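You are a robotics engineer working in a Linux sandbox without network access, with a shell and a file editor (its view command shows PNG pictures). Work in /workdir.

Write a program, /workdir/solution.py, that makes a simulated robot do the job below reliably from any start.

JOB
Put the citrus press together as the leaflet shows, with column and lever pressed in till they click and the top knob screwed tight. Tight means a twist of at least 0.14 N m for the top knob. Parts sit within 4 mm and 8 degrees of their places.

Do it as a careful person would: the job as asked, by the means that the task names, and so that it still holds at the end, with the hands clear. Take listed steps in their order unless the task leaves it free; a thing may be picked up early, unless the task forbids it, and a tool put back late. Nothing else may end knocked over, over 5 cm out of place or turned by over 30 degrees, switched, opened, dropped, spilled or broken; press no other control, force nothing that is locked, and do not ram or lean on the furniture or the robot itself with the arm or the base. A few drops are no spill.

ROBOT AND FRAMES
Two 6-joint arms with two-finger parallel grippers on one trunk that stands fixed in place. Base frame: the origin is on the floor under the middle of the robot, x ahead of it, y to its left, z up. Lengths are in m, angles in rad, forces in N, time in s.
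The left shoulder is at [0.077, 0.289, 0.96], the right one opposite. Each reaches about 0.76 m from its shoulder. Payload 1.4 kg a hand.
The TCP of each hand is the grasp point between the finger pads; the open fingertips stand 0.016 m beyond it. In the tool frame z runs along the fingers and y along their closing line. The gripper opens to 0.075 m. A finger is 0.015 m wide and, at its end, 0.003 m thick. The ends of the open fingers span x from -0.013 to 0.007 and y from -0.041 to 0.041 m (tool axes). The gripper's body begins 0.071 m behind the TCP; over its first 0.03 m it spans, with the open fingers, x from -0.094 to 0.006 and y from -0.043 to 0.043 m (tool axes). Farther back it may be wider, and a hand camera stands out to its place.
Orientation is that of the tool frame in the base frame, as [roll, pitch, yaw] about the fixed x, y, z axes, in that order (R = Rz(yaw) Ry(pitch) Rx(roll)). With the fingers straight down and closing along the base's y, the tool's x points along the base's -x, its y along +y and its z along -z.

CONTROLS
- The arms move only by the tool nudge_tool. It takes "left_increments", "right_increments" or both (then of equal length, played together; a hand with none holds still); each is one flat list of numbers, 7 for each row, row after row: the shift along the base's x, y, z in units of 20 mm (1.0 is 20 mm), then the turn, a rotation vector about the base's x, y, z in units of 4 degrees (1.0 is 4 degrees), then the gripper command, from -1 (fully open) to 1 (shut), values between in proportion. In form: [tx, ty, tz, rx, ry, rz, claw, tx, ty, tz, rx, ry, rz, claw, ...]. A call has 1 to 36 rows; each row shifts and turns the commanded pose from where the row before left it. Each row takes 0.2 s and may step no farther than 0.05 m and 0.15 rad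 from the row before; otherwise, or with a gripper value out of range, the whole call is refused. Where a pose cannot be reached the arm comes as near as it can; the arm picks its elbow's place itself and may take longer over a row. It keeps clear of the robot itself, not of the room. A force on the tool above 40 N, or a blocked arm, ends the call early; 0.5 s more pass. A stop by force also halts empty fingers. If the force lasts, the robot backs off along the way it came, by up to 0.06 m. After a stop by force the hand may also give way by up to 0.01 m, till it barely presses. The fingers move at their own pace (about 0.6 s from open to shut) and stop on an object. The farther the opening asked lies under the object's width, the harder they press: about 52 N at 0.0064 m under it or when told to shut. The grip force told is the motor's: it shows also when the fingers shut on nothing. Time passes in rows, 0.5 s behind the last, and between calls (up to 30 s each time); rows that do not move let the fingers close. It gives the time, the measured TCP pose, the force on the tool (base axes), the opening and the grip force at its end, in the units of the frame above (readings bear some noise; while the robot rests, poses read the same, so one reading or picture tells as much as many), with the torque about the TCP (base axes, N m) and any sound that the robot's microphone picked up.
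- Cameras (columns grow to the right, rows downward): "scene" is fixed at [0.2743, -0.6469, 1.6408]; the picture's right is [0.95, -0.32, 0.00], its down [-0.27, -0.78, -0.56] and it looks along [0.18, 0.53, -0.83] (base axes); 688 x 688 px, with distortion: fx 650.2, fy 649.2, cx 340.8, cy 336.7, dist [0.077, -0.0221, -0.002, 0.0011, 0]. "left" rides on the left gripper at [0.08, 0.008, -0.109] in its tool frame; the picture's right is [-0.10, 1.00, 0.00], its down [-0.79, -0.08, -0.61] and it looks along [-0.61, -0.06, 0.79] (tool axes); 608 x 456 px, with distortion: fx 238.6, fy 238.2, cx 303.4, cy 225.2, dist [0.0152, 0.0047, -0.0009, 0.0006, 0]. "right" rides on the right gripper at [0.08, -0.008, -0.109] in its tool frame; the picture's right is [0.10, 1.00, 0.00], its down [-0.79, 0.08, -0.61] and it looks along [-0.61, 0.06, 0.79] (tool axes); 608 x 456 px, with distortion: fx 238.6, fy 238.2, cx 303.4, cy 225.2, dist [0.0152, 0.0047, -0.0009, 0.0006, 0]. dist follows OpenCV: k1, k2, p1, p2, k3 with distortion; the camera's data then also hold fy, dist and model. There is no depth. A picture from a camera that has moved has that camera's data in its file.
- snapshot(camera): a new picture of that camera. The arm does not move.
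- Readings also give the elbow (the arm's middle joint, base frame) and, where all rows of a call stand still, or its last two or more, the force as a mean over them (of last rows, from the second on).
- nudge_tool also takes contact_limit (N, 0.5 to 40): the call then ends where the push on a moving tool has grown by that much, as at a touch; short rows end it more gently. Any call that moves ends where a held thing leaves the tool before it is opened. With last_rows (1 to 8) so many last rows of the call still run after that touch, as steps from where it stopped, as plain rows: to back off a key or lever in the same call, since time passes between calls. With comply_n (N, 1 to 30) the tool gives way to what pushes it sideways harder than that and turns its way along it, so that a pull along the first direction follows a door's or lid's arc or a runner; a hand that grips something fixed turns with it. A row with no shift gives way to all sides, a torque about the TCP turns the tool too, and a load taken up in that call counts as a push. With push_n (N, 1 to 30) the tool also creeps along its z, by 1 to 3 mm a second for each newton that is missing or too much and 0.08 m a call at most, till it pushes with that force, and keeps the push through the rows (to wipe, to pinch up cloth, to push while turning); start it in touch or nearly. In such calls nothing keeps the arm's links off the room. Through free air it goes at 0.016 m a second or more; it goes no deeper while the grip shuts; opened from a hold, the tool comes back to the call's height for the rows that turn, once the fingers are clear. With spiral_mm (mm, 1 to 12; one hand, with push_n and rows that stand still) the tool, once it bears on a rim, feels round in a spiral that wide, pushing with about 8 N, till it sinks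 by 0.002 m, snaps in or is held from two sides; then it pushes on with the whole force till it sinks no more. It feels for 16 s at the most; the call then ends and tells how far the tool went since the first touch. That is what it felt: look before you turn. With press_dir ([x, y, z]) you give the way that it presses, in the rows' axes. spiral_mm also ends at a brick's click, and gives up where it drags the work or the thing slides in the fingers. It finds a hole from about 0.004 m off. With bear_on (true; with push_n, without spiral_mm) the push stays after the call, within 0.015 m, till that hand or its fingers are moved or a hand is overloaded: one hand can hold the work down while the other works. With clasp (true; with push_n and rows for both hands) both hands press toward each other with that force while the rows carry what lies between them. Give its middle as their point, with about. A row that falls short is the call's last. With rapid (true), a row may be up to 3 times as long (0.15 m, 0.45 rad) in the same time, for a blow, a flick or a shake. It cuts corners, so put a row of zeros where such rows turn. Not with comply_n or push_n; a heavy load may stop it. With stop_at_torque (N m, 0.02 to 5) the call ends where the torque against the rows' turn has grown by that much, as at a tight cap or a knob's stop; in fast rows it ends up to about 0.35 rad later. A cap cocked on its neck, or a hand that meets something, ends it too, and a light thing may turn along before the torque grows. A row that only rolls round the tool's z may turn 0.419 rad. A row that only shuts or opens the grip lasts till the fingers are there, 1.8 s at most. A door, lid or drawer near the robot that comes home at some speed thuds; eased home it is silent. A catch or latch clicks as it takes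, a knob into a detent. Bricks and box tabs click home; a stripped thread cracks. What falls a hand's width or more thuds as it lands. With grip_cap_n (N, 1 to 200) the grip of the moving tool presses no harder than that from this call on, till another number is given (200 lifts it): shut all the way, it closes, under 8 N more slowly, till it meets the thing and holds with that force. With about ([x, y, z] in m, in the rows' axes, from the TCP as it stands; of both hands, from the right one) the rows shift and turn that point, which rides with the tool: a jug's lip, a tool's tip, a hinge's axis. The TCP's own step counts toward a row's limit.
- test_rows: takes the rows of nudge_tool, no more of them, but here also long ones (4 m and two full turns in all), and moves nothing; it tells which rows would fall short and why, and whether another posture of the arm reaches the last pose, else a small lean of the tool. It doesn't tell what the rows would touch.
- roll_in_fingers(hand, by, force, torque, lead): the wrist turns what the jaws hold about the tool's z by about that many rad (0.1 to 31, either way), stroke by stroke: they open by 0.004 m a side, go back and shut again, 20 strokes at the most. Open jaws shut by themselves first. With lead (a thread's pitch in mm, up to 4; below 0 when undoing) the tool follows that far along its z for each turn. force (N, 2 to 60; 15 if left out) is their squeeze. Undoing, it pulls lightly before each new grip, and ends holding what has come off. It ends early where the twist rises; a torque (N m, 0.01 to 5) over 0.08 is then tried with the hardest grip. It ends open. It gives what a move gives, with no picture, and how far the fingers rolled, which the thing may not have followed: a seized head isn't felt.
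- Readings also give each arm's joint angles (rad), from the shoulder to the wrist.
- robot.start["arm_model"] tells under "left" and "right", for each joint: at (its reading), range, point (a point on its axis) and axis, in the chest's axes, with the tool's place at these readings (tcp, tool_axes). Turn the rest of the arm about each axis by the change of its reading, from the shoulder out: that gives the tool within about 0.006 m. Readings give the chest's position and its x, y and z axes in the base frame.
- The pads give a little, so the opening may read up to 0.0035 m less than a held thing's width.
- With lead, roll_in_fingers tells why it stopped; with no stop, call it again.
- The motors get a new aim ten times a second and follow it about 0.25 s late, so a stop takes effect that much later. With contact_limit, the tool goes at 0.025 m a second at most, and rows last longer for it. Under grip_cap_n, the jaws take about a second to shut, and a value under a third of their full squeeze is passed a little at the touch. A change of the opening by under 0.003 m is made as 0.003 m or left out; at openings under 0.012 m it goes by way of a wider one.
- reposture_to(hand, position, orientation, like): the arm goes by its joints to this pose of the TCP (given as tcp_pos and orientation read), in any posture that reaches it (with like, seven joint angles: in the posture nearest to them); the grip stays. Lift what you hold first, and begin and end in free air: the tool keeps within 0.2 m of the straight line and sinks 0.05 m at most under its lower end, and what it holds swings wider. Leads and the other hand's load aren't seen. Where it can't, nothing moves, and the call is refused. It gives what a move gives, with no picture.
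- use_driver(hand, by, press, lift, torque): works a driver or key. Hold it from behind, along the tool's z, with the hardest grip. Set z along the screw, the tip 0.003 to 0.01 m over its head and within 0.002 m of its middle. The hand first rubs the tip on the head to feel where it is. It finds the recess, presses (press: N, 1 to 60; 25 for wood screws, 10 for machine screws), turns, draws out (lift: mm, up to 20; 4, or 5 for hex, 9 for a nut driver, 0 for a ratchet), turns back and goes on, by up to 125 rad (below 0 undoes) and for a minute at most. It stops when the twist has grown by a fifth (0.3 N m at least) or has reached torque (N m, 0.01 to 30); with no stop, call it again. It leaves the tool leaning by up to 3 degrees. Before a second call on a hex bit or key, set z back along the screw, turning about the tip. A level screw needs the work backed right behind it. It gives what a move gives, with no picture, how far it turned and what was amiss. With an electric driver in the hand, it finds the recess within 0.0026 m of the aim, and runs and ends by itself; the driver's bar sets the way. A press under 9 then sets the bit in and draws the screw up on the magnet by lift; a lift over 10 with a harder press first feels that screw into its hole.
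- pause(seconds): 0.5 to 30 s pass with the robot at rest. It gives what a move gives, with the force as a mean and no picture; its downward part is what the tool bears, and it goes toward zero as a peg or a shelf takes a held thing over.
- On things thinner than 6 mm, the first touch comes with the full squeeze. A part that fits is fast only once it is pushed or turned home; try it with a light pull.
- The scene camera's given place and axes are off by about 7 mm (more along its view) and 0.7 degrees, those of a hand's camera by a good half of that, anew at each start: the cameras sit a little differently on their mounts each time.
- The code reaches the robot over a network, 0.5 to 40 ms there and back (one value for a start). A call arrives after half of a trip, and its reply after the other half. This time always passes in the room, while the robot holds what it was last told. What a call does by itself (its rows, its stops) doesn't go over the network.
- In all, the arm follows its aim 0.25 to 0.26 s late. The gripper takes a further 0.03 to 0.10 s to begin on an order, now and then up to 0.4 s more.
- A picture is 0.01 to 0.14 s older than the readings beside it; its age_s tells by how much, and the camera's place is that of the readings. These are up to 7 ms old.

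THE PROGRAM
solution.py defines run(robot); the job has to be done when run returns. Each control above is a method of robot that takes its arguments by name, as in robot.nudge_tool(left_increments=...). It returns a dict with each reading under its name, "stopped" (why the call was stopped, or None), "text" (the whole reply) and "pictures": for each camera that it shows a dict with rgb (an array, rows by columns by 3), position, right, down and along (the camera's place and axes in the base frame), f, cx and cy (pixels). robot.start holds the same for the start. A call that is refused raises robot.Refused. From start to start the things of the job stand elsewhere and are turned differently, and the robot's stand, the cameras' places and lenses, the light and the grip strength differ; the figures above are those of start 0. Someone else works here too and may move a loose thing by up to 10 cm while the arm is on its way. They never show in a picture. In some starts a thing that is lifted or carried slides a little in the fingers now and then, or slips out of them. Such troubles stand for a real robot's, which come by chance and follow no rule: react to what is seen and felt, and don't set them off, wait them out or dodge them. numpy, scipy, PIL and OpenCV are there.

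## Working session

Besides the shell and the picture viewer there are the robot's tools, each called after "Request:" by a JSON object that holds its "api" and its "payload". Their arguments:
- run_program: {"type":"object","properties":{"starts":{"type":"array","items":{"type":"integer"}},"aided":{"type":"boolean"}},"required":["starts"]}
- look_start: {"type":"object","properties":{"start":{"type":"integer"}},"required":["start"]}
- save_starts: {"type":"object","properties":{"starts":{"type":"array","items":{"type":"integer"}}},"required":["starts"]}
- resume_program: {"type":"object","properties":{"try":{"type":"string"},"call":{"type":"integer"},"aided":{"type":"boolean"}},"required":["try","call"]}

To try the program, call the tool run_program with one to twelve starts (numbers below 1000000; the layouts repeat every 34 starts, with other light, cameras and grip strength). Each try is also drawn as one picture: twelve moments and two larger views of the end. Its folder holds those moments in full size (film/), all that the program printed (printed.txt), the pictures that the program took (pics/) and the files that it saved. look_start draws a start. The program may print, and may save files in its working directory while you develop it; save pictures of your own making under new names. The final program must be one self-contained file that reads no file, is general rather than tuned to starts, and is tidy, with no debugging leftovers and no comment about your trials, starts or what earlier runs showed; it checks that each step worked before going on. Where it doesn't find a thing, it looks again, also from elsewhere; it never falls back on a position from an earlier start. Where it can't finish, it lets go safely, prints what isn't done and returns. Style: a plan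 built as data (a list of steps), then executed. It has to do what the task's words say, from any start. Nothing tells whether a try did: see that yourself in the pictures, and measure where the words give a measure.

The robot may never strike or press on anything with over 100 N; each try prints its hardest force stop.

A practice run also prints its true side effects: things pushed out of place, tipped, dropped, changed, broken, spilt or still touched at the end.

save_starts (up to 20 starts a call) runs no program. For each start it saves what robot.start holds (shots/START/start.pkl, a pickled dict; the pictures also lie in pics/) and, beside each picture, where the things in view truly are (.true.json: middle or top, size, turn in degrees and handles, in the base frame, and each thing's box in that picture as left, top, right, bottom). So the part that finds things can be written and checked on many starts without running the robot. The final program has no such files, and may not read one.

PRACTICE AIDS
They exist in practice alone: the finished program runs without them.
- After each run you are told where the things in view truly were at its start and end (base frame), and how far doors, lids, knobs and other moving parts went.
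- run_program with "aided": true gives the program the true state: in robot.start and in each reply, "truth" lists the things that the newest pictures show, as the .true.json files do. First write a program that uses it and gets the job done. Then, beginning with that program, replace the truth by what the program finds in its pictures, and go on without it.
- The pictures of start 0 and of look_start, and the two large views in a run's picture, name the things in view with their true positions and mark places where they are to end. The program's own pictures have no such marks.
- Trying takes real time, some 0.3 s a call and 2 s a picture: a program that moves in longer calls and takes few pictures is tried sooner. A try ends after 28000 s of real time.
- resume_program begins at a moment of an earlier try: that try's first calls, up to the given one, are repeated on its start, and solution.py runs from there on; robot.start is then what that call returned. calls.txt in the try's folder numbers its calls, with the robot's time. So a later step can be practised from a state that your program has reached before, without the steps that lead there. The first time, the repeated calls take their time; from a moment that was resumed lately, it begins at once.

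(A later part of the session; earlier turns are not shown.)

```bash
cd /workdir; cat src/a_geom.py src/b_view.py src/c_hand.py
```

```text
import itertools
from contextlib import suppress
from dataclasses import dataclass
from functools import cached_property, lru_cache

import cv2
import numpy as np
from scipy import ndimage
from scipy.spatial import ConvexHull
from scipy.spatial.transform import Rotation

MM = 1e-3
DEG = np.pi / 180
UP = np.array([0.0, 0.0, 1.0])
HANDS = ("left", "right")
TABLE_TOP = 0.74
TABLE_MIDDLE = np.array([(0.25, -0.68), (0.8, 0.42)])


# ---------------------------------------------------------------- poses

def spin(vector):
    return cv2.Rodrigues(np.asarray(vector, float))[0]


def turn_of(matrix):
    return Rotation.from_matrix(matrix).as_rotvec()


def pose(place=(0, 0, 0), axes=None):
    out = np.eye(4)
    out[:3, 3] = place
    if axes is not None:
        out[:3, :3] = axes
    return out


def rot_x(angle):
    return pose(axes=spin((angle, 0, 0)))


def rot_y(angle):
    return pose(axes=spin((0, angle, 0)))


def rot_z(angle):
    return pose(axes=spin((0, 0, angle)))


def shift(x=0.0, y=0.0, z=0.0):
    return pose((x, y, z))


def inv(T):
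    return pose(-T[:3, :3].T @ T[:3, 3], T[:3, :3].T)


def carry(T, points):
    return np.asarray(points) @ T[:3, :3].T + T[:3, 3]


def nudged(T, twist):
    """T shifted by twist[:3] and turned about its own origin by twist[3:], both in the outer axes."""
    return pose(T[:3, 3] + twist[:3], spin(twist[3:]) @ T[:3, :3])


def twist_between(A, B):
    return np.r_[B[:3, 3] - A[:3, 3], turn_of(B[:3, :3] @ A[:3, :3].T)]


def gap(A, B):
    twist = twist_between(A, B)
    return np.linalg.norm(twist[:3]), np.linalg.norm(twist[3:])


def heading(T):
    return np.arctan2(T[1, 0], T[0, 0])


def wrap(angle):
    return (angle + np.pi) % (2 * np.pi) - np.pi


def skew(v):
    return np.array([[0, -v[2], v[1]], [v[2], 0, -v[0]], [-v[1], v[0], 0]])


def unit(v):
    return v / (np.linalg.norm(v, axis=-1, keepdims=True) + 1e-15)


# ---------------------------------------------------------------- meshes (built in mm)

def oblong(half_x, half_y, radius, z, x=0.0, y=0.0, facets=3):
    quarter = np.linspace(0, np.pi / 2, facets + 1)
    ring = [(x + sx * (half_x - radius) + radius * np.cos(a), y + sy * (half_y - radius) + radius * np.sin(a), z)
            for k, (sx, sy) in enumerate(((1, 1), (-1, 1), (-1, -1), (1, -1))) for a in quarter + k * np.pi / 2]
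    return np.array(ring)


def lathe(profile, x=0.0, y=0.0, facets=36):
    a = np.arange(facets) * 2 * np.pi / facets
    return [np.c_[x + r * np.cos(a), y + r * np.sin(a), np.full(facets, float(z))] for r, z in profile]


def wire(radius, gauge, turns, low, high):
    around, run = np.arange(8) * np.pi / 4, np.linspace(0, 1, int(20 * turns) + 1)
    out = radius + gauge * np.cos(around)
    return [np.c_[out * np.cos(a), out * np.sin(a), z - gauge * np.sin(around)]
            for a, z in zip(run * turns * 2 * np.pi, low + run * (high - low))]


def bevelled(half_x, half_y, radius, low, high, bevel, x=0.0, y=0.0, facets=3, foot=None):
    """The rings of a block's outer wall, from the bottom up, with rounded upper and lower edges."""
    foot = bevel if foot is None else foot
    a = np.array([0, 0.5, 1]) * np.pi / 2
    steps = [(foot * (1 - np.sin(t)), low + foot * (1 - np.cos(t))) for t in a] if foot else [(0, low)]
    steps += [(bevel * (1 - np.cos(t)), high - bevel * (1 - np.sin(t))) for t in a]
    return [oblong(half_x - d, half_y - d, max(radius - d, 0.3), z, x, y, facets) for d, z in steps]


def capped(rings):
    return [0 * rings[0] + rings[0].mean(0)] + rings + [0 * rings[-1] + rings[-1].mean(0)]


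def sleeve(half, bore, radius, low, high, bevel, foot=None):
    hole = [oblong(bore, bore, 0, z) for z in (high, low)]
    return hole[1:] + bevelled(half, half, radius, low, high, bevel, foot=foot) + hole


class Mesh:
    """Closed surfaces, each lofted through a list of rings. The coarser their grain, the longer a stretch makes an edge;
    a fold shows as a line where its cosine is under `fold`."""

    def __init__(self, *lofts, grain=1, fold=0.62):
        self.grain, points, faces = grain, [], []
        for rings in lofts:
            n, first = len(rings[0]), sum(map(len, points))
            k = np.arange(n)
            for i in range(len(rings) - 1):
                a, b = first + i * n + k, first + i * n + (k + 1) % n
                faces += [np.c_[a, b, b + n], np.c_[a, b + n, a + n]]
            points += list(rings)
        self.points = np.vstack(points) * MM
        _, index, back = np.unique(np.round(self.points, 7) + 0.0, axis=0, return_index=True, return_inverse=True)
        faces = index[back.ravel()][np.vstack(faces)]
        corners = self.points[faces]
        normals = np.cross(corners[:, 1] - corners[:, 0], corners[:, 2] - corners[:, 0])
        area = np.linalg.norm(normals, axis=1)
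        keep = area > 1e-11
        self.faces, self.normals, self.area = faces[keep], unit(normals[keep]), area[keep] / 2
        sides = np.sort(self.faces[:, [0, 1, 1, 2, 2, 0]].reshape(-1, 2), axis=1)
        order = np.lexsort(sides.T)
        twin = np.flatnonzero((sides[order][1:] == sides[order][:-1]).all(1))
        beside = np.c_[order[twin], order[twin + 1]] // 3
        bend = (self.normals[beside[:, 0]] * self.normals[beside[:, 1]]).sum(1)
        bent = bend < 0.99995
        self.edges, self.beside, self.crease = sides[order[twin]][bent], beside[bent], bend[bent] < fold
        self.low, self.high = self.points.min(0), self.points.max(0)
        self.centre = (self.low + self.high) / 2
        self.radius = np.linalg.norm(self.points - self.centre, axis=1).max()

    def facing(self, eye):
        return ((eye - self.points[self.faces[:, 0]]) * self.normals).sum(1) > 0

    def contour(self, eye):
        """The edges that draw a line as seen from the eye: outlines and sharp creases."""
        front = self.facing(eye)[self.beside]
        return self.edges[(front[:, 0] != front[:, 1]) | (front[:, 0] & self.crease)]

    def hides(self, eye, points, slack=0.6 * MM):
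        """Which of the points lie behind this mesh as seen from the eye."""
        rays = points - eye
        length = np.linalg.norm(rays, axis=1)
        rays = rays / length[:, None]
        near = np.linalg.norm(np.cross(rays, self.centre - eye), axis=1) < self.radius
        hidden = np.zeros(len(points), bool)
        front = self.facing(eye)
        if near.any() and front.any():
            corners = self.points[self.faces[front]] - eye
            inside = np.ones((near.sum(), front.sum()), bool)
            for i in range(3):
                inside &= rays[near] @ unit(np.cross(corners[:, i], corners[:, (i + 1) % 3])).T < -1e-7
            ray, face = np.nonzero(inside)
            ray, normals = np.flatnonzero(near)[ray], self.normals[front][face]
            reach = (corners[face, 0] * normals).sum(1) / (rays[ray] * normals).sum(1)
            hidden[ray[(reach > 0) & (reach < length[ray] - slack)]] = True
        return hidden


class Solid:
    """The distance from a body given by lofts of level rings, looked up in a grid."""

    def __init__(self, lofts, cell=1.0, margin=16.0):
        corners = np.vstack([ring for rings in lofts for ring in rings])
        low, high = corners.min(0) - margin, corners.max(0) + margin
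        filled = np.zeros(np.ceil((high - low) / cell).astype(int) + 1, bool)
        for level in range(filled.shape[2]):
            z = low[2] + level * cell + 0.013
            for rings in lofts:
                layer = np.zeros(filled.shape[:2], np.uint8)
                for a, b in zip(rings, rings[1:]):
                    if (a[0, 2] < z) != (b[0, 2] < z):
                        cut = a + (b - a) * (z - a[0, 2]) / (b[0, 2] - a[0, 2])
                        outline = np.round(((cut - low)[:, 1::-1] * 3 / cell + 1) * 16).astype(np.int32)
                        fine = np.zeros(3 * np.array(layer.shape), np.uint8)
                        layer ^= cv2.fillPoly(fine, [outline], 1, shift=4)[1::3, 1::3]
                filled[..., level] |= layer > 0
        cells = ndimage.distance_transform_edt(~filled) - 0.5
        self.grid, self.low, self.cell = (cells * cell * MM).astype(np.float32), low * MM, cell * MM

    def distance(self, points):
        cells = (points - self.low) / self.cell
        inside = np.clip(cells, 0, np.array(self.grid.shape) - 1)
        i, j, k = np.moveaxis((inside + 0.5).astype(int), -1, 0)
        return self.grid[i, j, k] + 0.8 * self.cell * np.linalg.norm(cells - inside, axis=-1)


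# ---------------------------------------------------------------- pictures

ORANGE, RED, BLACK, GREY, PAPER, NOT_WOOD = range(6)


def ramp(value, low, high):
    return np.clip((value - low) / (high - low), 0, 1)


class View:
    """One picture with its lens, and the edge maps drawn from it."""

    def __init__(self, camera, picture):
        self.camera = camera
        rgb = np.asarray(picture["rgb"], np.float32)
        self.height, self.width = rgb.shape[:2]
        self.focal = np.array([picture["f"], picture.get("fy", picture["f"])])
        self.middle = np.array([picture["cx"], picture["cy"]])
        self.lens = np.asarray(picture.get("dist", np.zeros(5)), float)
        u, _, vt = np.linalg.svd(np.array([picture[k] for k in ("right", "down", "along")]).T)
        self.told = pose(picture["position"], u @ vt)
        self.pose = self.told
        self.blocked = np.full((self.height, self.width), 9.0, np.float32)
        r, g, b = np.moveaxis(np.log(rgb + 22), 2, 0)
        chroma = cv2.GaussianBlur(np.dstack([2.2 * (r - g), 1.2 * (g - b)]), (0, 0), 0.8)
        self.tones = np.dstack([cv2.GaussianBlur(0.4 * r + 0.45 * g + 0.15 * b, (0, 0), 0.55), chroma])
        self.light = cv2.GaussianBlur(((rgb + 14) / 269) ** 2.4, (0, 0), 0.55)
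        self.maps, self.posture = {}, None

    def pixels(self, local):
        depth = np.maximum(local[..., 2], 0.01)
        x, y = local[..., 0] / depth, local[..., 1] / depth
        k1, k2, p1, p2, k3 = self.lens
        r2 = np.minimum(x * x + y * y, 2.8 if self.camera != "scene" else 1.0)
        gain = 1 + r2 * (k1 + r2 * (k2 + r2 * k3))
        bent = np.stack([x * gain + 2 * p1 * x * y + p2 * (r2 + 2 * x * x),
                         y * gain + p1 * (r2 + 2 * y * y) + 2 * p2 * x * y], -1)
        return bent * self.focal + self.middle

    def project(self, points):
        return self.pixels(carry(inv(self.pose), points))

    def depth(self, points):
        return (points - self.pose[:3, 3]) @ self.pose[:3, 2]

    def on_table(self):
        """Where each pixel's ray meets the level of the table top."""
        grid = np.dstack(np.meshgrid(np.arange(self.width), np.arange(self.height))).astype(float)
        flat = (grid - self.middle) / self.focal
        for _ in range(3):
            flat -= (self.pixels(np.dstack([flat, np.ones(flat.shape[:2])])) - grid) / self.focal
        rays = flat @ self.pose[:3, :2].T + self.pose[:3, 2]
        return self.pose[:2, 3] + rays[..., :2] * (TABLE_TOP - self.pose[2, 3]) / np.minimum(rays[..., 2:], -0.01)

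    def cells(self, pixels):
        return np.moveaxis(np.round(np.clip(pixels, 0, [self.width - 1, self.height - 1])).astype(int), -1, 0)

    def shows(self, points, border=3):
        pixels, depth = self.project(points), self.depth(points)
        u, v = self.cells(pixels)
        inside = ((pixels >= border) & (pixels < [self.width - border, self.height - border])).all(-1)
        return inside & (depth > 0.02) & (depth < self.blocked[v, u])

    def block(self, pieces, balls):
        """Note how far one sees at each pixel before the robot's own meshes and balls are in the way."""
        patches = []
        for mesh, T in pieces:
            corners = carry(T, mesh.points)[mesh.faces]
            depth = self.depth(corners)
            ahead = depth.max(1) > 0.012
            patches += zip(depth[ahead].min(1), self.project(corners[ahead]))
        around = np.arange(12) * np.pi / 6
        for centre, radius in zip(*balls):
            ray = unit(centre - self.pose[:3, 3])
            side = unit(np.cross(ray, self.pose[:3, 1] + 0.01))
            if self.depth(centre) > radius:
                rim = centre + 1.1 * radius * (np.outer(np.cos(around), side) + np.outer(np.sin(around), np.cross(ray, side)))
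                patches.append((self.depth(centre) - radius, self.project(rim)))
        self.blocked[:] = 9.0
        for depth, outline in sorted(patches, key=lambda patch: -patch[0]):
            cv2.fillConvexPoly(self.blocked, np.round(np.clip(outline, -3000, 3000)).astype(np.int32), float(depth))
        self.blocked = cv2.erode(self.blocked, cv2.getStructuringElement(cv2.MORPH_ELLIPSE, (7, 7)))

    @cached_property
    def tints(self):
        """How far each pixel belongs to each colour class, judged against the wood around it."""
        spots = self.on_table()
        free = (self.blocked > 8).astype(np.float32)
        sample = self.tones[((spots > TABLE_MIDDLE[0]) & (spots < TABLE_MIDDLE[1])).all(2) & (free > 0)][::5]
        sample = sample[(sample[:, 1] > 0.12) & (sample[:, 1] < 0.75) & (sample[:, 2] > 0.15)]
        if len(sample) < 100:
            return None
        wood = np.median(sample, 0)
        for width in (0.2, 0.15, 0.15):
            like = np.exp(-0.5 * (((sample - wood) / [2 * width, width, width]) ** 2).sum(1))
            wood = like @ sample / like.sum()
        for reach in (40, 14):
            like = (np.exp(-0.5 * (((self.tones - wood) / [0.22, 0.09, 0.09]) ** 2).sum(2)) * free).astype(np.float32)
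            wood = ((cv2.GaussianBlur(self.tones * like[..., None], (0, 0), reach) + 0.02 * wood)
                    / (cv2.GaussianBlur(like, (0, 0), reach)[..., None] + 0.02))
        bright, red, yellow = np.moveaxis(self.tones - wood, 2, 0)
        odd = ramp(np.sqrt((bright / 0.2) ** 2 + (red / 0.12) ** 2 + (yellow / 0.1) ** 2), 0.6, 1.4)
        warm, orange = ramp(red, 0.2, 0.45), ramp(yellow - 0.1 * red, -0.04, 0.04)
        return np.dstack([warm * orange, warm * (1 - orange), (1 - warm) * ramp(-bright, 0.3, 0.65), (1 - warm) * odd,
                          ramp(bright, -0.1, 0.15) * ramp(-red, 0.1, 0.2), odd]).astype(np.float16)

    def clear_of(self, pieces):
        """The pixels that show none of these meshes."""
        covered = np.zeros((self.height, self.width), np.uint8)
        for mesh, T in pieces:
            corners = carry(T, mesh.points)[mesh.faces[mesh.facing(carry(inv(T), self.pose[:3, 3]))]]
            for outline in np.round(np.clip(self.project(corners[self.depth(corners).min(1) > 0.012]), -3000, 3000)):
                cv2.fillConvexPoly(covered, outline.astype(np.int32), 1)
        return cv2.dilate(covered, np.ones((5, 5), np.uint8)) == 0

    def edge_maps(self, spread):
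        """How clearly an edge runs past each pixel, for eight directions of its normal."""
        if 0 not in self.maps:
            gx, gy = (cv2.Sobel(self.tones, cv2.CV_32F, *d) / 8 for d in ((1, 0), (0, 1)))
            xx, xy, yy = (cv2.GaussianBlur((a * b).sum(2), (0, 0), 0.6) for a, b in ((gx, gx), (gx, gy), (gy, gy)))
            size = np.sqrt((xx - yy) ** 2 + 4 * xy * xy) + 1e-9
            clear = size / (size + 0.035 ** 2) * size / (xx + yy + 1e-9)
            self.maps[0] = np.stack([
                (255 * clear * np.maximum(((xx - yy) * np.cos(a) + 2 * xy * np.sin(a)) / size, 0) ** 2).astype(np.uint8)
                for a in np.arange(8) * np.pi / 4])
        if spread not in self.maps:
            disc = cv2.getStructuringElement(cv2.MORPH_ELLIPSE, (2 * spread + 1,) * 2)
            self.maps[spread] = np.stack([cv2.GaussianBlur(cv2.dilate(m, disc), (0, 0), 0.7 * spread)
                                          for m in self.maps[0]])
        return self.maps[spread]

    def trace(self, mesh, T, covers=(), spacing=3.0):
        """Points along the lines that the mesh at pose T draws in this picture, as a Trace."""
        eye = carry(inv(T), self.pose[:3, 3])
        edges = mesh.contour(eye)
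        ends = self.project(carry(T, mesh.points[edges]))
        length = np.minimum(np.linalg.norm(ends[:, 1] - ends[:, 0], axis=1), 900) + 1e-9
        total = np.cumsum(length)
        run = np.arange(spacing / 2, total[-1] if len(total) else 0, spacing)
        which = np.searchsorted(total, run)
        part = 1 - (total[which] - run) / length[which]
        edges = edges[which]
        a, b = mesh.points[edges[:, 0]], mesh.points[edges[:, 1]]
        trace = Trace(points=a + (b - a) * part[:, None], along=unit(b - a), edges=edges, part=part)
        world = carry(T, trace.points)
        keep = self.shows(world)
        for cover, at in [(mesh, T), *covers]:
            if keep.any():
                back = inv(at)
                keep[keep] = ~cover.hides(carry(back, self.pose[:3, 3]), carry(back, world[keep]))
        return trace.only(keep)

    def place(self, trace, T):
        """A trace's pixels and edge normals, and how the pixels move with a twist of the mesh about T's origin."""
        world = carry(T, trace.points)
        local = carry(inv(self.pose), world)
        pixels = self.pixels(local)
        slope = np.stack([(self.pixels(local + d) - pixels) / 1e-5 for d in self.pose[:3, :3] * 1e-5], -1)
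        along = unit(np.einsum("nij,nj->ni", slope, trace.along @ T[:3, :3].T))
        return pixels, along[:, ::-1] * [1, -1], np.dstack([slope, np.cross((world - T[:3, 3])[:, None], slope)])

    def strength(self, pixels, normals, spread):
        """How clearly an edge with the given normal runs within the spread of each pixel."""
        bins = np.round(np.arctan2(normals[..., 1], normals[..., 0]) * 8 / np.pi).astype(int) % 8
        u, v = self.cells(pixels)
        return self.edge_maps(spread)[bins, v, u] / 255

    def crossings(self, pixels, normals, reach, width=1):
        """The edges met along each normal, in a band of some width: their offsets in pixels and their clearness (four each)."""
        steps = np.arange(-reach - 2.5, reach + 2.6, 0.5)
        line = pixels[:, None] + steps[:, None] * normals[:, None]
        along = (normals[:, ::-1] * [1, -1])[:, None]
        band, light = (np.array([cv2.remap(layer, (line + 1.2 * k * along).astype(np.float32), None, cv2.INTER_CUBIC,
                                           borderMode=cv2.BORDER_REPLICATE) for k in range(-width, width + 1)])
                       for layer in (self.tones, self.light))
        mean, light = band.mean(0)[:, 3:-3], light.mean(0)
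        rise = np.linalg.norm(mean[:, 2:] - mean[:, :-2], axis=2)
        slant = np.linalg.norm(band[-width:].mean(0) - band[:width].mean(0), axis=2)[:, 5:-5] / (1.2 * width + 1.2)
        mid = rise[:, 1:-1]
        clear = mid ** 2 / (mid ** 2 + 0.04 ** 2) * np.exp(-3 * (slant / (mid + 1e-6)) ** 2) * np.minimum(mid / 0.25, 1) ** 0.3
        clear *= (mid > rise[:, :-2]) & (mid >= rise[:, 2:]) & (mid > 0.015)
        best = np.argsort(-clear, axis=1)[:, :4]
        clear = np.take_along_axis(clear, best, 1)
        return np.where(clear > 0, steps[0] + 0.5 * steepest(light, best + 5), 0), clear


def steepest(light, near):
    """Where profiles of linear light are steepest near the given samples. A lens blurs in linear light, so edges lie there."""
    rows, window = np.arange(len(light))[:, None, None], near[..., None] + np.arange(-4, 5)
    slope = light[rows, window + 1] - light[rows, window - 1]
    slope = (slope * (slope[:, :, 4] / (light[rows[..., 0], near] + 0.01) ** 2)[:, :, None]).sum(-1)
    left, mid, right = slope[..., :-2], slope[..., 1:-1], slope[..., 2:]
    peak = (mid >= left) & (mid >= right)
    places = np.arange(-3, 4) + np.where(peak, 0.5 * (left - right) / np.minimum(left - 2 * mid + right, -1e-12), 9)
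    place = np.take_along_axis(places, abs(places).argmin(-1)[..., None], -1)[..., 0]
    return near + np.where(peak.any(-1), place, np.sign(right - left)[..., 3])


class Trace:
    def __init__(self, **columns):
        self.__dict__.update(columns)

    def __len__(self):
        return len(self.points)

    def only(self, keep):
        return Trace(**{name: column[keep] for name, column in self.__dict__.items()})


def matched(offsets, clear, width):
    """For each point the likeliest offset and its weight, for a model that is right to within the width."""
    vote = clear * np.exp(-0.5 * (offsets / width) ** 2)
    best = vote.argmax(1)[:, None]
    return np.take_along_axis(offsets, best, 1)[:, 0], vote.max(1) / (vote.sum(1) + 0.12)


def lever_arm(offset):
    """Turns a twist about one point into the same twist about a point at this offset from it."""
    return np.block([[np.eye(3), -skew(offset)], [np.zeros((3, 3)), np.eye(3)]])


def spread_of(shifts, turns):
    return np.diag(np.r_[np.broadcast_to(shifts, 3) * MM, np.broadcast_to(turns, 3) * DEG] ** 2)


class Fit:
    """The twist that lays a mesh's lines onto a picture's edges, given where the mesh is expected and how surely."""

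    def __init__(self, view, mesh, T, doubt, covers=()):
        self.view, self.mesh, self.expected, self.doubt, self.covers = view, mesh, T, doubt, covers
        self.twist, self.left, self.support, self.surprise, self.seen = np.zeros(6), doubt, 0.0, 0.0, 0
        self.prior = np.linalg.inv(doubt)
        self.trace = view.trace(mesh, T, covers)
        if len(self.trace) < 12:
            return
        self.seen = len(self.trace)
        pixels, normals, motion = view.place(self.trace, T)
        across = np.einsum("ni,nij->nj", normals, motion)
        blur = np.sqrt(np.percentile(np.einsum("ni,ij,nj->n", across, doubt, across), 85))
        starts = self.guesses(pixels, normals, motion, blur) if blur > 1.3 else [self.twist]
        tries = [self.refined(twist, self.trace, (2.0, 1.2, 0.8)) for twist in starts]
        twist = max(tries, key=lambda one: one[2] - self.penalty(one[0]))[0]
        self.trace = view.trace(mesh, nudged(T, twist), covers, 2.5)
        self.seen = len(self.trace)
        if self.seen >= 12:
            self.twist, self.left, self.support = self.refined(twist, self.trace, (1.2, 0.9, 0.8, 0.8))
            self.surprise = np.sqrt(self.twist @ self.prior @ self.twist)

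    @property
    def pose(self):
        return nudged(self.expected, self.twist)

    def penalty(self, twists):
        return 0.006 * np.einsum("...i,ij,...j->...", twists, self.prior, twists)

    def guesses(self, pixels, normals, motion, blur):
        """A few twists to start from, found by drawing ever closer round the best of many."""
        chance = np.random.default_rng(0)
        some = slice(None, None, 1 + len(pixels) // 150)
        root = np.linalg.cholesky(self.doubt)
        kept, scale = np.zeros((1, 6)), 1.5
        while True:
            count = 4000 if blur * scale > 12 else 900
            twists = np.vstack([kept, kept[chance.integers(len(kept), size=count)] + scale * chance.normal(size=(count, 6)) @ root.T])
            moved = pixels[some] + np.einsum("nij,kj->kni", motion[some], twists)
            spread = max(k for k in (1, 2, 3, 5) if k <= max(blur * scale / 3.5, 1))
            order = np.argsort(self.penalty(twists) - self.view.strength(moved, normals[some], spread).mean(1))[:250]
            chosen = [order[0]]
            for k in order:
                apart = np.sqrt((((moved[chosen] - moved[k]) * normals[some]).sum(2) ** 2).mean(1))
                if apart.min() > 0.9 * spread and len(chosen) < 8:
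                    chosen.append(k)
            kept, scale = twists[chosen], scale / 2.6
            if blur * scale < 1.2:
                return [np.zeros(6), *kept[:4]]

    def refined(self, twist, trace, widths):
        centre = carry(self.expected, trace.points.mean(0))
        away = centre - self.view.pose[:3, 3]
        floor = spread_of(0.1 + 0.4 * np.linalg.norm(away), 0.15)
        floor[:3, :3] += np.outer(away, away) * 0.004 ** 2
        back = lever_arm(self.expected[:3, 3] - centre)
        for width in widths:
            pixels, normals, motion = self.view.place(trace, nudged(self.expected, twist))
            offsets, clear = self.view.crossings(pixels, normals, int(2 * width + 1.5), self.mesh.grain)
            miss, weight = matched(offsets, clear, width)
            rows = np.einsum("ni,nij->nj", normals, motion)
            weighted = rows.T * weight / (1.5 * max(width, 1) ** 2)
            soften = np.linalg.inv(np.eye(6) + weighted @ rows @ back @ floor @ back.T)
            left = np.linalg.inv(self.prior + soften @ weighted @ rows)
            twist = left @ soften @ weighted @ (miss + rows @ twist)
        return twist, (left + left.T) / 2, (clear * np.exp(-0.5 * (offsets / 0.9) ** 2)).max(1).mean()


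# ---------------------------------------------------------------- the gripper as the cameras see it

def finger_loft(side, carries_slide, opening=0.0):
    """One finger in the tool frame; its sections are z, inner y, outer y and rear x."""
    root = [(-67.5, 5.2, 22.8, -85), (-48.9, 3.7, 22.8, -75)] if carries_slide else [
        (-60.5, 5.2, 25, -85), (-52.3, 5.1, 24.9, -75)]
    rings = []
    for z, inner, outer, rear in root + [(-30, 1.63, 15.35, -45.3), (-10.6, 0.53, 7.28, -28.9), (16, -0.36, 2.6, -5.2)]:
        ring = np.array([(6.8, inner, z), (6.8, outer, z), (rear, outer if z < -55 else inner + 2.6, z), (rear, inner, z)])
        rings.append(((ring + (0, opening / 2, 0)) * [1, side, 1])[::side])
    return capped(rings)


@lru_cache(None)
def gripper_meshes(hand, opening):
    """The fingers at an opening in mm, and the rest of the gripper."""
    side = 1 if hand == "left" else -1
    blocks = [(8, 19.9, -1.4, side * (opening / 2 - 14.9), -75.5, -62.4), (40, 40.2, -41.2, 2.9 * side, -110, -68.9),
              (48, 48, -46, 0, -105, -72)]
    return (Mesh(*(finger_loft(s, s == side, opening) for s in (-1, 1))),
            Mesh(*(capped([oblong(hx, hy, 0, z, x, y, facets=1) for z in heights]) for hx, hy, x, y, *heights in blocks)))
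```

```bash
cd /workdir; cat src/d_arm.py src/e_parts.py
```

```text
# ---------------------------------------------------------------- the arms' geometry

SHOULDER = {"left": np.array([0.06, 0.3, 0.96]), "right": np.array([0.06, -0.3, 0.96])}
UPPER_ARM, FOREARM, FOREARM_BEND, WRIST = 0.264, np.hypot(0.245, 0.06), np.arctan2(0.245, 0.06), 0.074
FLANGE = np.array([0.044, 0.0, 0.1663])
JOINT_LOW = np.array([-2.0, -1.2, 0.4, -1.536, -1.536, -2.059])
JOINT_HIGH = np.array([2.0, 2.059, 3.054, 1.536, 1.536, 2.059])
LENS = np.array([0.08, 0.0, -0.109])
FULL_OPEN = 0.075


def turning(axis, angle):
    c, s = np.cos(angle), np.sin(angle)
    out = np.zeros(np.shape(angle) + (3, 3))
    i, j = (axis + 1) % 3, (axis + 2) % 3
    out[..., axis, axis], out[..., i, i], out[..., j, j], out[..., j, i], out[..., i, j] = 1, c, c, s, -s
    return out


def skeleton(hand, q):
    """For joint angles of any batch shape: the places of shoulder, elbow and wrist joints, two link axes and the tool."""
    q = np.moveaxis(np.asarray(q, float), -1, 0)
    swing = turning(2, q[0])
    fore = q[1] + q[2] - np.pi / 2
    pitched = swing @ turning(1, fore + q[3])

    def leaning(angle):
        return swing[..., 0] * np.sin(angle)[..., None] + UP * np.cos(angle)[..., None]

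    shoulder = SHOULDER[hand] + 0.02 * swing[..., 0]
    elbow = shoulder + UPPER_ARM * leaning(q[1])
    wrist = elbow + FOREARM * leaning(fore + FOREARM_BEND)
    knuckle = wrist + WRIST * pitched[..., 0]
    tool = np.zeros(q.shape[1:] + (4, 4))
    tool[..., :3, :3] = pitched @ turning(2, q[4]) @ turning(0, q[5]) @ turning(1, np.pi / 2)
    tool[..., :3, 3], tool[..., 3, 3] = knuckle + tool[..., :3, :3] @ FLANGE, 1
    return shoulder, elbow, wrist, knuckle, leaning(fore), pitched[..., 2], tool


def forward(hand, q):
    return skeleton(hand, q)[-1]


def backward(hand, tool):
    """The joint angles for tool poses of any batch shape; NaN where the arm is too short."""
    axes = tool[..., :3, :3]
    x, y, z = np.moveaxis(tool[..., :3, 3] - axes @ FLANGE - SHOULDER[hand], -1, 0)
    swing = np.arctan2(y, x)
    local = turning(2, -swing) @ axes
    yaw = np.arcsin(np.clip(local[..., 1, 2], -1, 1))
    pitch = np.arctan2(-local[..., 2, 2], local[..., 0, 2])
    roll = np.arctan2(local[..., 1, 0], local[..., 1, 1])
    out, up = np.hypot(x, y) - 0.02 - WRIST * np.cos(pitch), z + WRIST * np.sin(pitch)
    cosine = (out * out + up * up - UPPER_ARM ** 2 - FOREARM ** 2) / (2 * UPPER_ARM * FOREARM)
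    bend = np.arccos(np.where(abs(cosine) <= 1, cosine, np.nan))
    lift = np.arctan2(out, up) - np.arctan2(FOREARM * np.sin(bend), UPPER_ARM + FOREARM * np.cos(bend))
    elbow = bend - FOREARM_BEND + np.pi / 2
    return np.stack([swing, lift, elbow, wrap(pitch - lift - elbow + np.pi / 2), yaw, roll], -1)


def leeway(q):
    """How far the tightest joint is from its stop; negative where the pose can't be taken."""
    return np.nan_to_num(np.minimum(q - JOINT_LOW, JOINT_HIGH - q).min(-1), nan=-1.0)


def jacobian(hand, q):
    tools = forward(hand, q + np.vstack([np.zeros(6), np.eye(6) * 1e-5]))
    return np.array([twist_between(tools[0], T) for T in tools[1:]]).T / 1e-5


def aimed(azimuth, tilt):
    """Tool axes with the fingers down, leaning out by the tilt toward the azimuth; the camera is on the near side."""
    return turning(2, azimuth) @ turning(1, -np.asarray(tilt)) * [-1, 1, -1]


def placed(tool, points):
    """Points given in the tool frame, for tool poses of any batch shape."""
    return points @ np.swapaxes(tool[..., :3, :3], -1, -2) + tool[..., None, :3, 3]


def link_balls(hand, q):
    """Balls that cover the links from the shoulder to the gripper's motor: centres and radii."""
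    shoulder, elbow, wrist, knuckle, fore, yaw_axis, tool = skeleton(hand, q)
    crook = elbow + 0.055 * fore
    balls = [(shoulder + (elbow - shoulder) * u, 0.045) for u in np.linspace(0, 1, 7)]
    balls += [(crook + (wrist - crook) * u, 0.04) for u in np.linspace(0, 1, 7)]
    balls += [(knuckle + yaw_axis * d, 0.039) for d in (0.0, 0.035, 0.07)] + [((wrist + knuckle) / 2 + yaw_axis * 0.035, 0.042)]
    balls += [(knuckle + tool[..., :3, 2] * d, 0.037) for d in (0.025, 0.05)]
    return np.stack([c for c, _ in balls], -2), np.array([r for _, r in balls])


def holding_torques(hand, q, load):
    """What gravity asks of the joints, with a load in kg at the fingers."""
    shoulder, elbow, wrist, knuckle, _, yaw_axis, tool = skeleton(hand, q)
    pitch_axis = turning(2, q[..., 0])[..., 1]
    masses = [(1.3, (shoulder + elbow) / 2), (1.0, (elbow + wrist) / 2), (0.5, (wrist + knuckle) / 2),
              (0.9, knuckle + 0.056 * tool[..., :3, 2]), (load, tool[..., :3, 3])]
    torques = [sum(m * (np.cross(at - joint, -9.81 * UP) * axis).sum(-1) for m, at in masses[i:]) for i, (joint, axis)
               in enumerate([(shoulder, pitch_axis), (elbow, pitch_axis), (wrist, pitch_axis), (knuckle, yaw_axis)])]
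    return np.stack([0 * torques[0], *torques, 0 * torques[0]], -1)


def nominal_mount(hand):
    side = 1 if hand == "left" else -1
    along = unit(np.array([-0.6093, -0.0598 * side, 0.7907]))
    down = unit(np.cross(along, (-0.0976 * side, 0.9952, 0)))
    return pose(LENS + (0, 0.008 * side, 0), np.c_[np.cross(down, along), down, along])


def finger_outline(z):
    """At a depth along the fingers (mm): the rear edge's x, and how far the inner and outer faces stand off."""
    depths = (-67, -49, -42, -30, -11, 16)
    return (np.interp(z, depths, values) for values in
            ((-93, -93, -70, -49, -27.6, -5.4), (5.2, 4.2, 3.5, 2.3, 0.5, 0), (25, 24, 20.4, 15.3, 7.3, 2.6)))


def finger_points(depths):
    points = []
    for z in depths:
        rear, inner, outer = finger_outline(z)
        for u in np.linspace(0, 1, 4 if z > 8 else 6 if z > -8 else 8):
            points += [(6.8 + u * (rear - 6.8), y, z) for y in (inner, outer + u * (inner + 2.6 - outer))]
    return np.array(points) * MM


@lru_cache(None)
def gripper_balls(opening, fine):
    """Points on the fingers, the gripper's body and its camera in the tool frame, and a radius for each."""
    finger = finger_points((16, 12.5, 9, 5, 1, -3, -8, -13, -19, -26, -34, -42, -49, -60) if fine else (16, 2, -25, -49))
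    finger = (finger if fine else finger[np.r_[0:2, 6:10, 18:22, 34:38, 50:52]]) + (0, opening / 2, 0)
    wide = max(0.043, opening / 2 + 0.025)
    body = [(x, y, -0.071) for x in np.linspace(-0.094, 0.006, 11 if fine else 3) for y in np.linspace(-0.043, 0.043, 11 if fine else 7)]
    body += [(x, y, z) for x in (-0.094, -0.044, 0.006) for y in (-wide, -0.02, 0, 0.02, wide) for z in (-0.075, -0.101)[:1 + fine]]
    mount = nominal_mount("left")
    camera = carry(mount, list(itertools.product((-0.011, 0.011), (-0.011, 0.011), (-0.025, -0.003))))
    camera = np.vstack([camera, camera * (1, -1, 1)])
    bar = [(x, 0, -0.124) for x in np.linspace(0, 0.085, 7)]
    points = np.vstack([finger, finger * (1, -1, 1), body, camera, bar])
    return points, np.r_[np.zeros(len(points) - 23), np.full(16, 0.003), np.full(7, 0.009)]


# ---------------------------------------------------------------- the parts (in mm; z up as mounted, y from cup to column)

class Pinch:
    """Two opposite faces to take a part by: the closing line's turn about z, their middle, distance and extent."""

    def __init__(self, width, heights, across=0.0, at=(0, 0), turn=0.0, cost=0.0):
        self.width, self.heights, self.across, self.cost = width * MM, heights, across, cost
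        self.frame = shift(at[0] * MM, at[1] * MM) @ rot_z(turn * DEG - np.pi / 2)

    def grasps(self, part):
        """Tool poses in the part's frame, and for each a cost that grows as the hold gets weaker."""
        low, high = self.heights
        patch = np.array([(x, z) for x in np.linspace(-self.across, self.across, 1 + int(self.across))
                          for z in np.linspace(low, high, 1 + int((high - low) / 1.5))])
        spots = np.array([(x, z) for x in np.arange(-self.across - 14, self.across + 14.1, 2)
                          for z in np.arange(low - 10, high + 14.1, max(2, (high - low) / 20))])
        weight_at = carry(inv(self.frame), part.balance)[[0, 2]] / MM
        pulls = [(0, 0)] + [(k * np.cos(a), k * np.sin(a)) for a in np.arange(8) * np.pi / 4 for k in (0.02, 0.12)]
        tools, costs = [], []
        for azimuth, tilt in itertools.product((0, np.pi), np.arange(-180, 180, 5) * DEG):
            axes = aimed(azimuth, tilt)
            x, z = np.moveaxis((patch - spots[:, None]) @ axes[::2, ::2], 2, 0)
            touch = (z < 14) & (z > -11) & (x < 5.3) & (x > next(finger_outline(z)) + 2)
            count = touch.sum(1) + 1e-9
            middle = touch @ patch / count[:, None]
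            spread = np.sqrt(np.maximum(touch @ (patch ** 2).sum(1) / count - (middle ** 2).sum(1), 1e-6))
            cost = (2 + 0.15 * part.mass * np.linalg.norm(middle - weight_at, axis=1)) / spread + self.cost
            fit = np.flatnonzero((spread > 1.6) & (cost < 3))
            poses = np.tile(pose(axes=axes), (len(fit), 1, 1))
            poses[:, ::2, 3] = spots[fit] * MM
            poses = self.frame @ poses
            free = np.ones(len(fit), bool)
            for extra, margin in ((0.012, 0.002), (0.005, 0.0002)):
                balls, _ = gripper_balls(round(self.width + extra, 4), True)
                free[free] = part.solid.distance(placed(poses[free], balls)).min(1, initial=1) > margin
            if free.any():
                best = np.unique((cost[fit][free, None] + spots[fit][free] @ np.transpose(pulls)).argmin(0))
                tools.append(poses[free][best])
                costs.append(cost[fit][free][best])
        return np.vstack(tools), np.concatenate(costs)


UPRIGHT, LYING = np.eye(4), rot_y(-np.pi / 2)


class Part:
    def __init__(self, name, lofts, seat=None, pinches=(), turns=1, mass=0.05, balance=None, rest=UPRIGHT,
                 drawn=None, tint=GREY, steel=None, crisp=0.72, phases=1, headings=(0, 360), **looks):
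        self.name, self.lofts, self.pinches, self.turns, self.mass = name, lofts, pinches, turns, mass
        self.mesh, self.tint, self.steel = Mesh(*(drawn or lofts), **looks), tint, steel
        self.crisp, self.phases = crisp, [rot_z(k * 2 * np.pi / phases) for k in range(phases)]
        self.headings = np.array(headings) * DEG
        self.seat = seat and shift(*np.array(seat) * MM)
        self.balance = self.mesh.centre if balance is None else np.array(balance) * MM
        self.alike = np.array([rot_z(k * 2 * np.pi / turns) for k in range(turns)])
        self.rest = self.grounded(rest)

    def grounded(self, T):
        return shift(z=-carry(T, self.mesh.points)[:, 2].min()) @ T

    @cached_property
    def falls(self):
        """All the poses in which the part can come to rest, its usual one first."""
        downs, heights, poses = self.wrapping[:, :3], -self.wrapping @ np.r_[self.balance, 1], [self.rest]
        for down, height in sorted(zip(downs, heights), key=lambda face: face[1]):
            if (height < heights[downs @ down > np.cos(35 * DEG)].min() + 1e-4 and height < 0.035
                    and all((self.alike[:, :3, :3] @ down @ -T[2, :3]).max() < np.cos(25 * DEG) for T in poses)):
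                poses.append(self.grounded(pose(axes=Rotation.align_vectors([-UP], [down])[0].as_matrix())))
        return poses

    @cached_property
    def solid(self):
        return Solid(self.lofts, cell=max(1.0, self.mesh.radius / 0.08 if self.mesh.radius > 0.11 else 0))

    def layer(self, distance):
        """Points about 8 mm apart, that far off the part's surface."""
        shell = np.argwhere(abs(self.solid.grid - distance) < 0.7 * self.solid.cell) * self.solid.cell + self.solid.low
        return shell[np.unique(np.round(shell / 0.008), axis=0, return_index=True)[1]]

    @cached_property
    def hull(self):
        return self.layer(0.0)

    @cached_property
    def halo(self):
        """Points around the part, but for those in a round part's hollow."""
        points = self.layer(0.008 if self.mesh.radius < 0.2 else 0.014)
        return points[(points @ self.wrapping[:, :3].T + self.wrapping[:, 3]).max(1) > 0.004] if self.turns > 4 else points

    @cached_property
    def wrapping(self):
        """The planes of the convex hull."""
        return ConvexHull(np.vstack([ring for rings in self.lofts for ring in rings]) * MM).equations

    def tints(self, points):
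        return np.where(self.steel(*(points / MM).T), GREY, self.tint) if self.steel else np.full(len(points), self.tint)

    @cached_property
    def grasps(self):
        tools, costs = zip(*(pinch.grasps(self) for pinch in self.pinches))
        widths = np.repeat([pinch.width for pinch in self.pinches], [len(c) for c in costs])
        return np.vstack(tools), np.concatenate(costs), widths


def base_lofts():
    plate = [ring * np.c_[1 - 0.00136 * (ring[:, 1] + 55), np.ones((len(ring), 2))]
             for ring in bevelled(59.9, 95, 30.4, 0, 17.9, 2.8, y=-55, facets=6, foot=6.4)]
    return [capped(plate), sleeve(20.3, 10.5, 0.8, 17.91, 45, 2.2, foot=0),
            lathe([(30.2, 17.91), (33, 17.91), (33, 22), (30.2, 22), (30.2, 17.91)], y=-80)]


def ring_lofts():
    return [sleeve(19, 10.5, 3, 0, 27, 3), lathe([(34.2, 0), (40.9, 0), (40.9, 19.7), (34.2, 19.7), (34.2, 0)], y=-80),
            capped(bevelled(7.8, 14, 1, 0.1, 20.7, 1, y=-29, foot=0))]


def head_lofts():
    dome = [(0, 0), (35, 0), (35, 11), (28.2, 22.5), (23.2, 32.8), (13.9, 39), (0, 41)]
    hub = [(0, 11.9), (10.7, 11.9), (10.7, 33.9), (5.7, 33.9), (5.7, 13), (0, 13)]
    return [sleeve(20, 10.5, 2, 0, 45, 3.2), capped(bevelled(7.9, 17.6, 2, 14.7, 35.4, 2, y=-32.6)), lathe(dome, y=-80),
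            lathe(hub, x=38, facets=24), capped(bevelled(15.5, 10.9, 1, 0.2, 11.9, 1, x=33.5))]


def column_lofts():
    sections = ((8, 0), (10, 3), (10, 112), (9.78, 114), (9.78, 180), (10, 182), (10, 201), (8.1, 204))
    return [capped([oblong(half, half, 0, z, facets=1) for half, z in sections]),
            lathe([(0, 204.01), (3.7, 204.01), (3.7, 216), (0, 216)], facets=16)]


def leaflet_lofts(depth):
    return [capped([oblong(210, depth / 2, 0, 0, y=depth / 2 - 96.5, facets=1), oblong(210, 0.5, 0, 265, y=40, facets=1)])]


PARTS = {part.name: part for part in [
    Part("base", base_lofts(), (0, 0, 0), [Pinch(40.6, (24, 42), 17, turn=turn) for turn in (0, 90)], mass=0, tint=ORANGE),
    Part("column", column_lofts(), (0, 0, 18), [Pinch(20, (70, 135), 9), Pinch(20, (20, 190), 9, cost=0.5)],
         turns=4, mass=0.23, rest=LYING, grain=4, fold=0.9),
    Part("cup", [lathe([(0, 0), (27.9, 0), (27.8, 52), (27, 52), (27, 1.6), (0, 1.6)])], (0, -80, 18),
         [Pinch(56, (16, 51))], turns=24, mass=0.12),
    Part("spacer", [sleeve(15, 10.5, 2, 0, 40, 2)], (0, 0, 45), [Pinch(30, (2, 38), 12.5)], turns=4, mass=0.12,
         tint=BLACK),
    Part("ring arm", ring_lofts(), (0, 0, 85),
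         [Pinch(38, (3, 24), 16)] + [Pinch(7, (2, 19), at=(37.5 * np.sin(a * DEG), -80 - 37.5 * np.cos(a * DEG)),
                                           turn=a + 90, cost=0.4) for a in (-120, -90, -45, 0, 45, 90, 120)],
         mass=0.25, balance=(0, -40, 11), tint=ORANGE),
    Part("funnel", [lathe([(13.8, 0), (14.4, 0), (14.4, 7.9), (32.6, 15.7), (39.4, 27), (39.4, 42), (38.4, 42), (38.4, 29.3),
                           (31.9, 29.3), (31.9, 16.7), (13.8, 8.3), (13.8, 0)])], (0, -80, 78),
         [Pinch(2, (31, 42), at=(38.9, 0))], turns=24),
    Part("strainer", [lathe([(0, 0), (35.5, 0), (35.5, 2.5), (25, 2.5), (24.6, 13), (21.5, 25), (11.7, 36), (0, 42)])],
         (0, -80, 108), [Pinch(49, (4, 17))], turns=24),
    Part("spring", [lathe([(15.5, 0), (18, 0), (18, 48), (15.5, 48), (15.5, 0)])], (0, 0, 112), [Pinch(36, (2, 46))], turns=24,
         drawn=[wire(16.65, 0.85, *coil) for coil in ((6.5, 2.2, 47.2), (1, 1.21, 1.21), (1, 46.79, 46.79))],
         crisp=0.5, phases=5),
    Part("head", head_lofts(), (0, 0, 160),
         [Pinch(40, (3, 42), 17, turn=turn) for turn in (0, 90)] + [Pinch(16, (16, 33), 14, at=(0, -35))],
         mass=0.35, balance=(4, -40, 20), crisp=0.6, tint=ORANGE, steel=lambda x, y, z: (y < -50) | ((x > 24) & (z > 12))),
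    Part("buffer", [sleeve(17.1, 10.5, 3.4, 0, 16, 3)], (0, 0, 205), [Pinch(34, (2.5, 13.5), 13.5)], turns=4, tint=RED),
    Part("knob", [lathe([(4.3, 0), (11.9, 0), (11.9, 8.5), (18.3, 8.5), (18.3, 20.4), (15.5, 24), (0, 24), (0, 14), (4.3, 14),
                         (4.3, 0)])], (0, 0, 222), [Pinch(36, (9, 21))], turns=24, tint=BLACK, crisp=0.6),
    Part("lever", [lathe([(0, 0), (4.6, 0), (4.6, 69.7), (9.1, 69.7), (10.9, 74.3), (10.9, 136), (7.4, 142), (0, 142)], facets=24)],
         (38, 0, 173), [Pinch(21.8, (75, 120)), Pinch(9.6, (40, 68), cost=0.3)], turns=36, mass=0.1, rest=LYING,
         tint=BLACK, steel=lambda x, y, z: z < 70),
    Part("leaflet", leaflet_lofts(193), drawn=leaflet_lofts(1), tint=PAPER, headings=(-126, -54), grain=3),
]}
```

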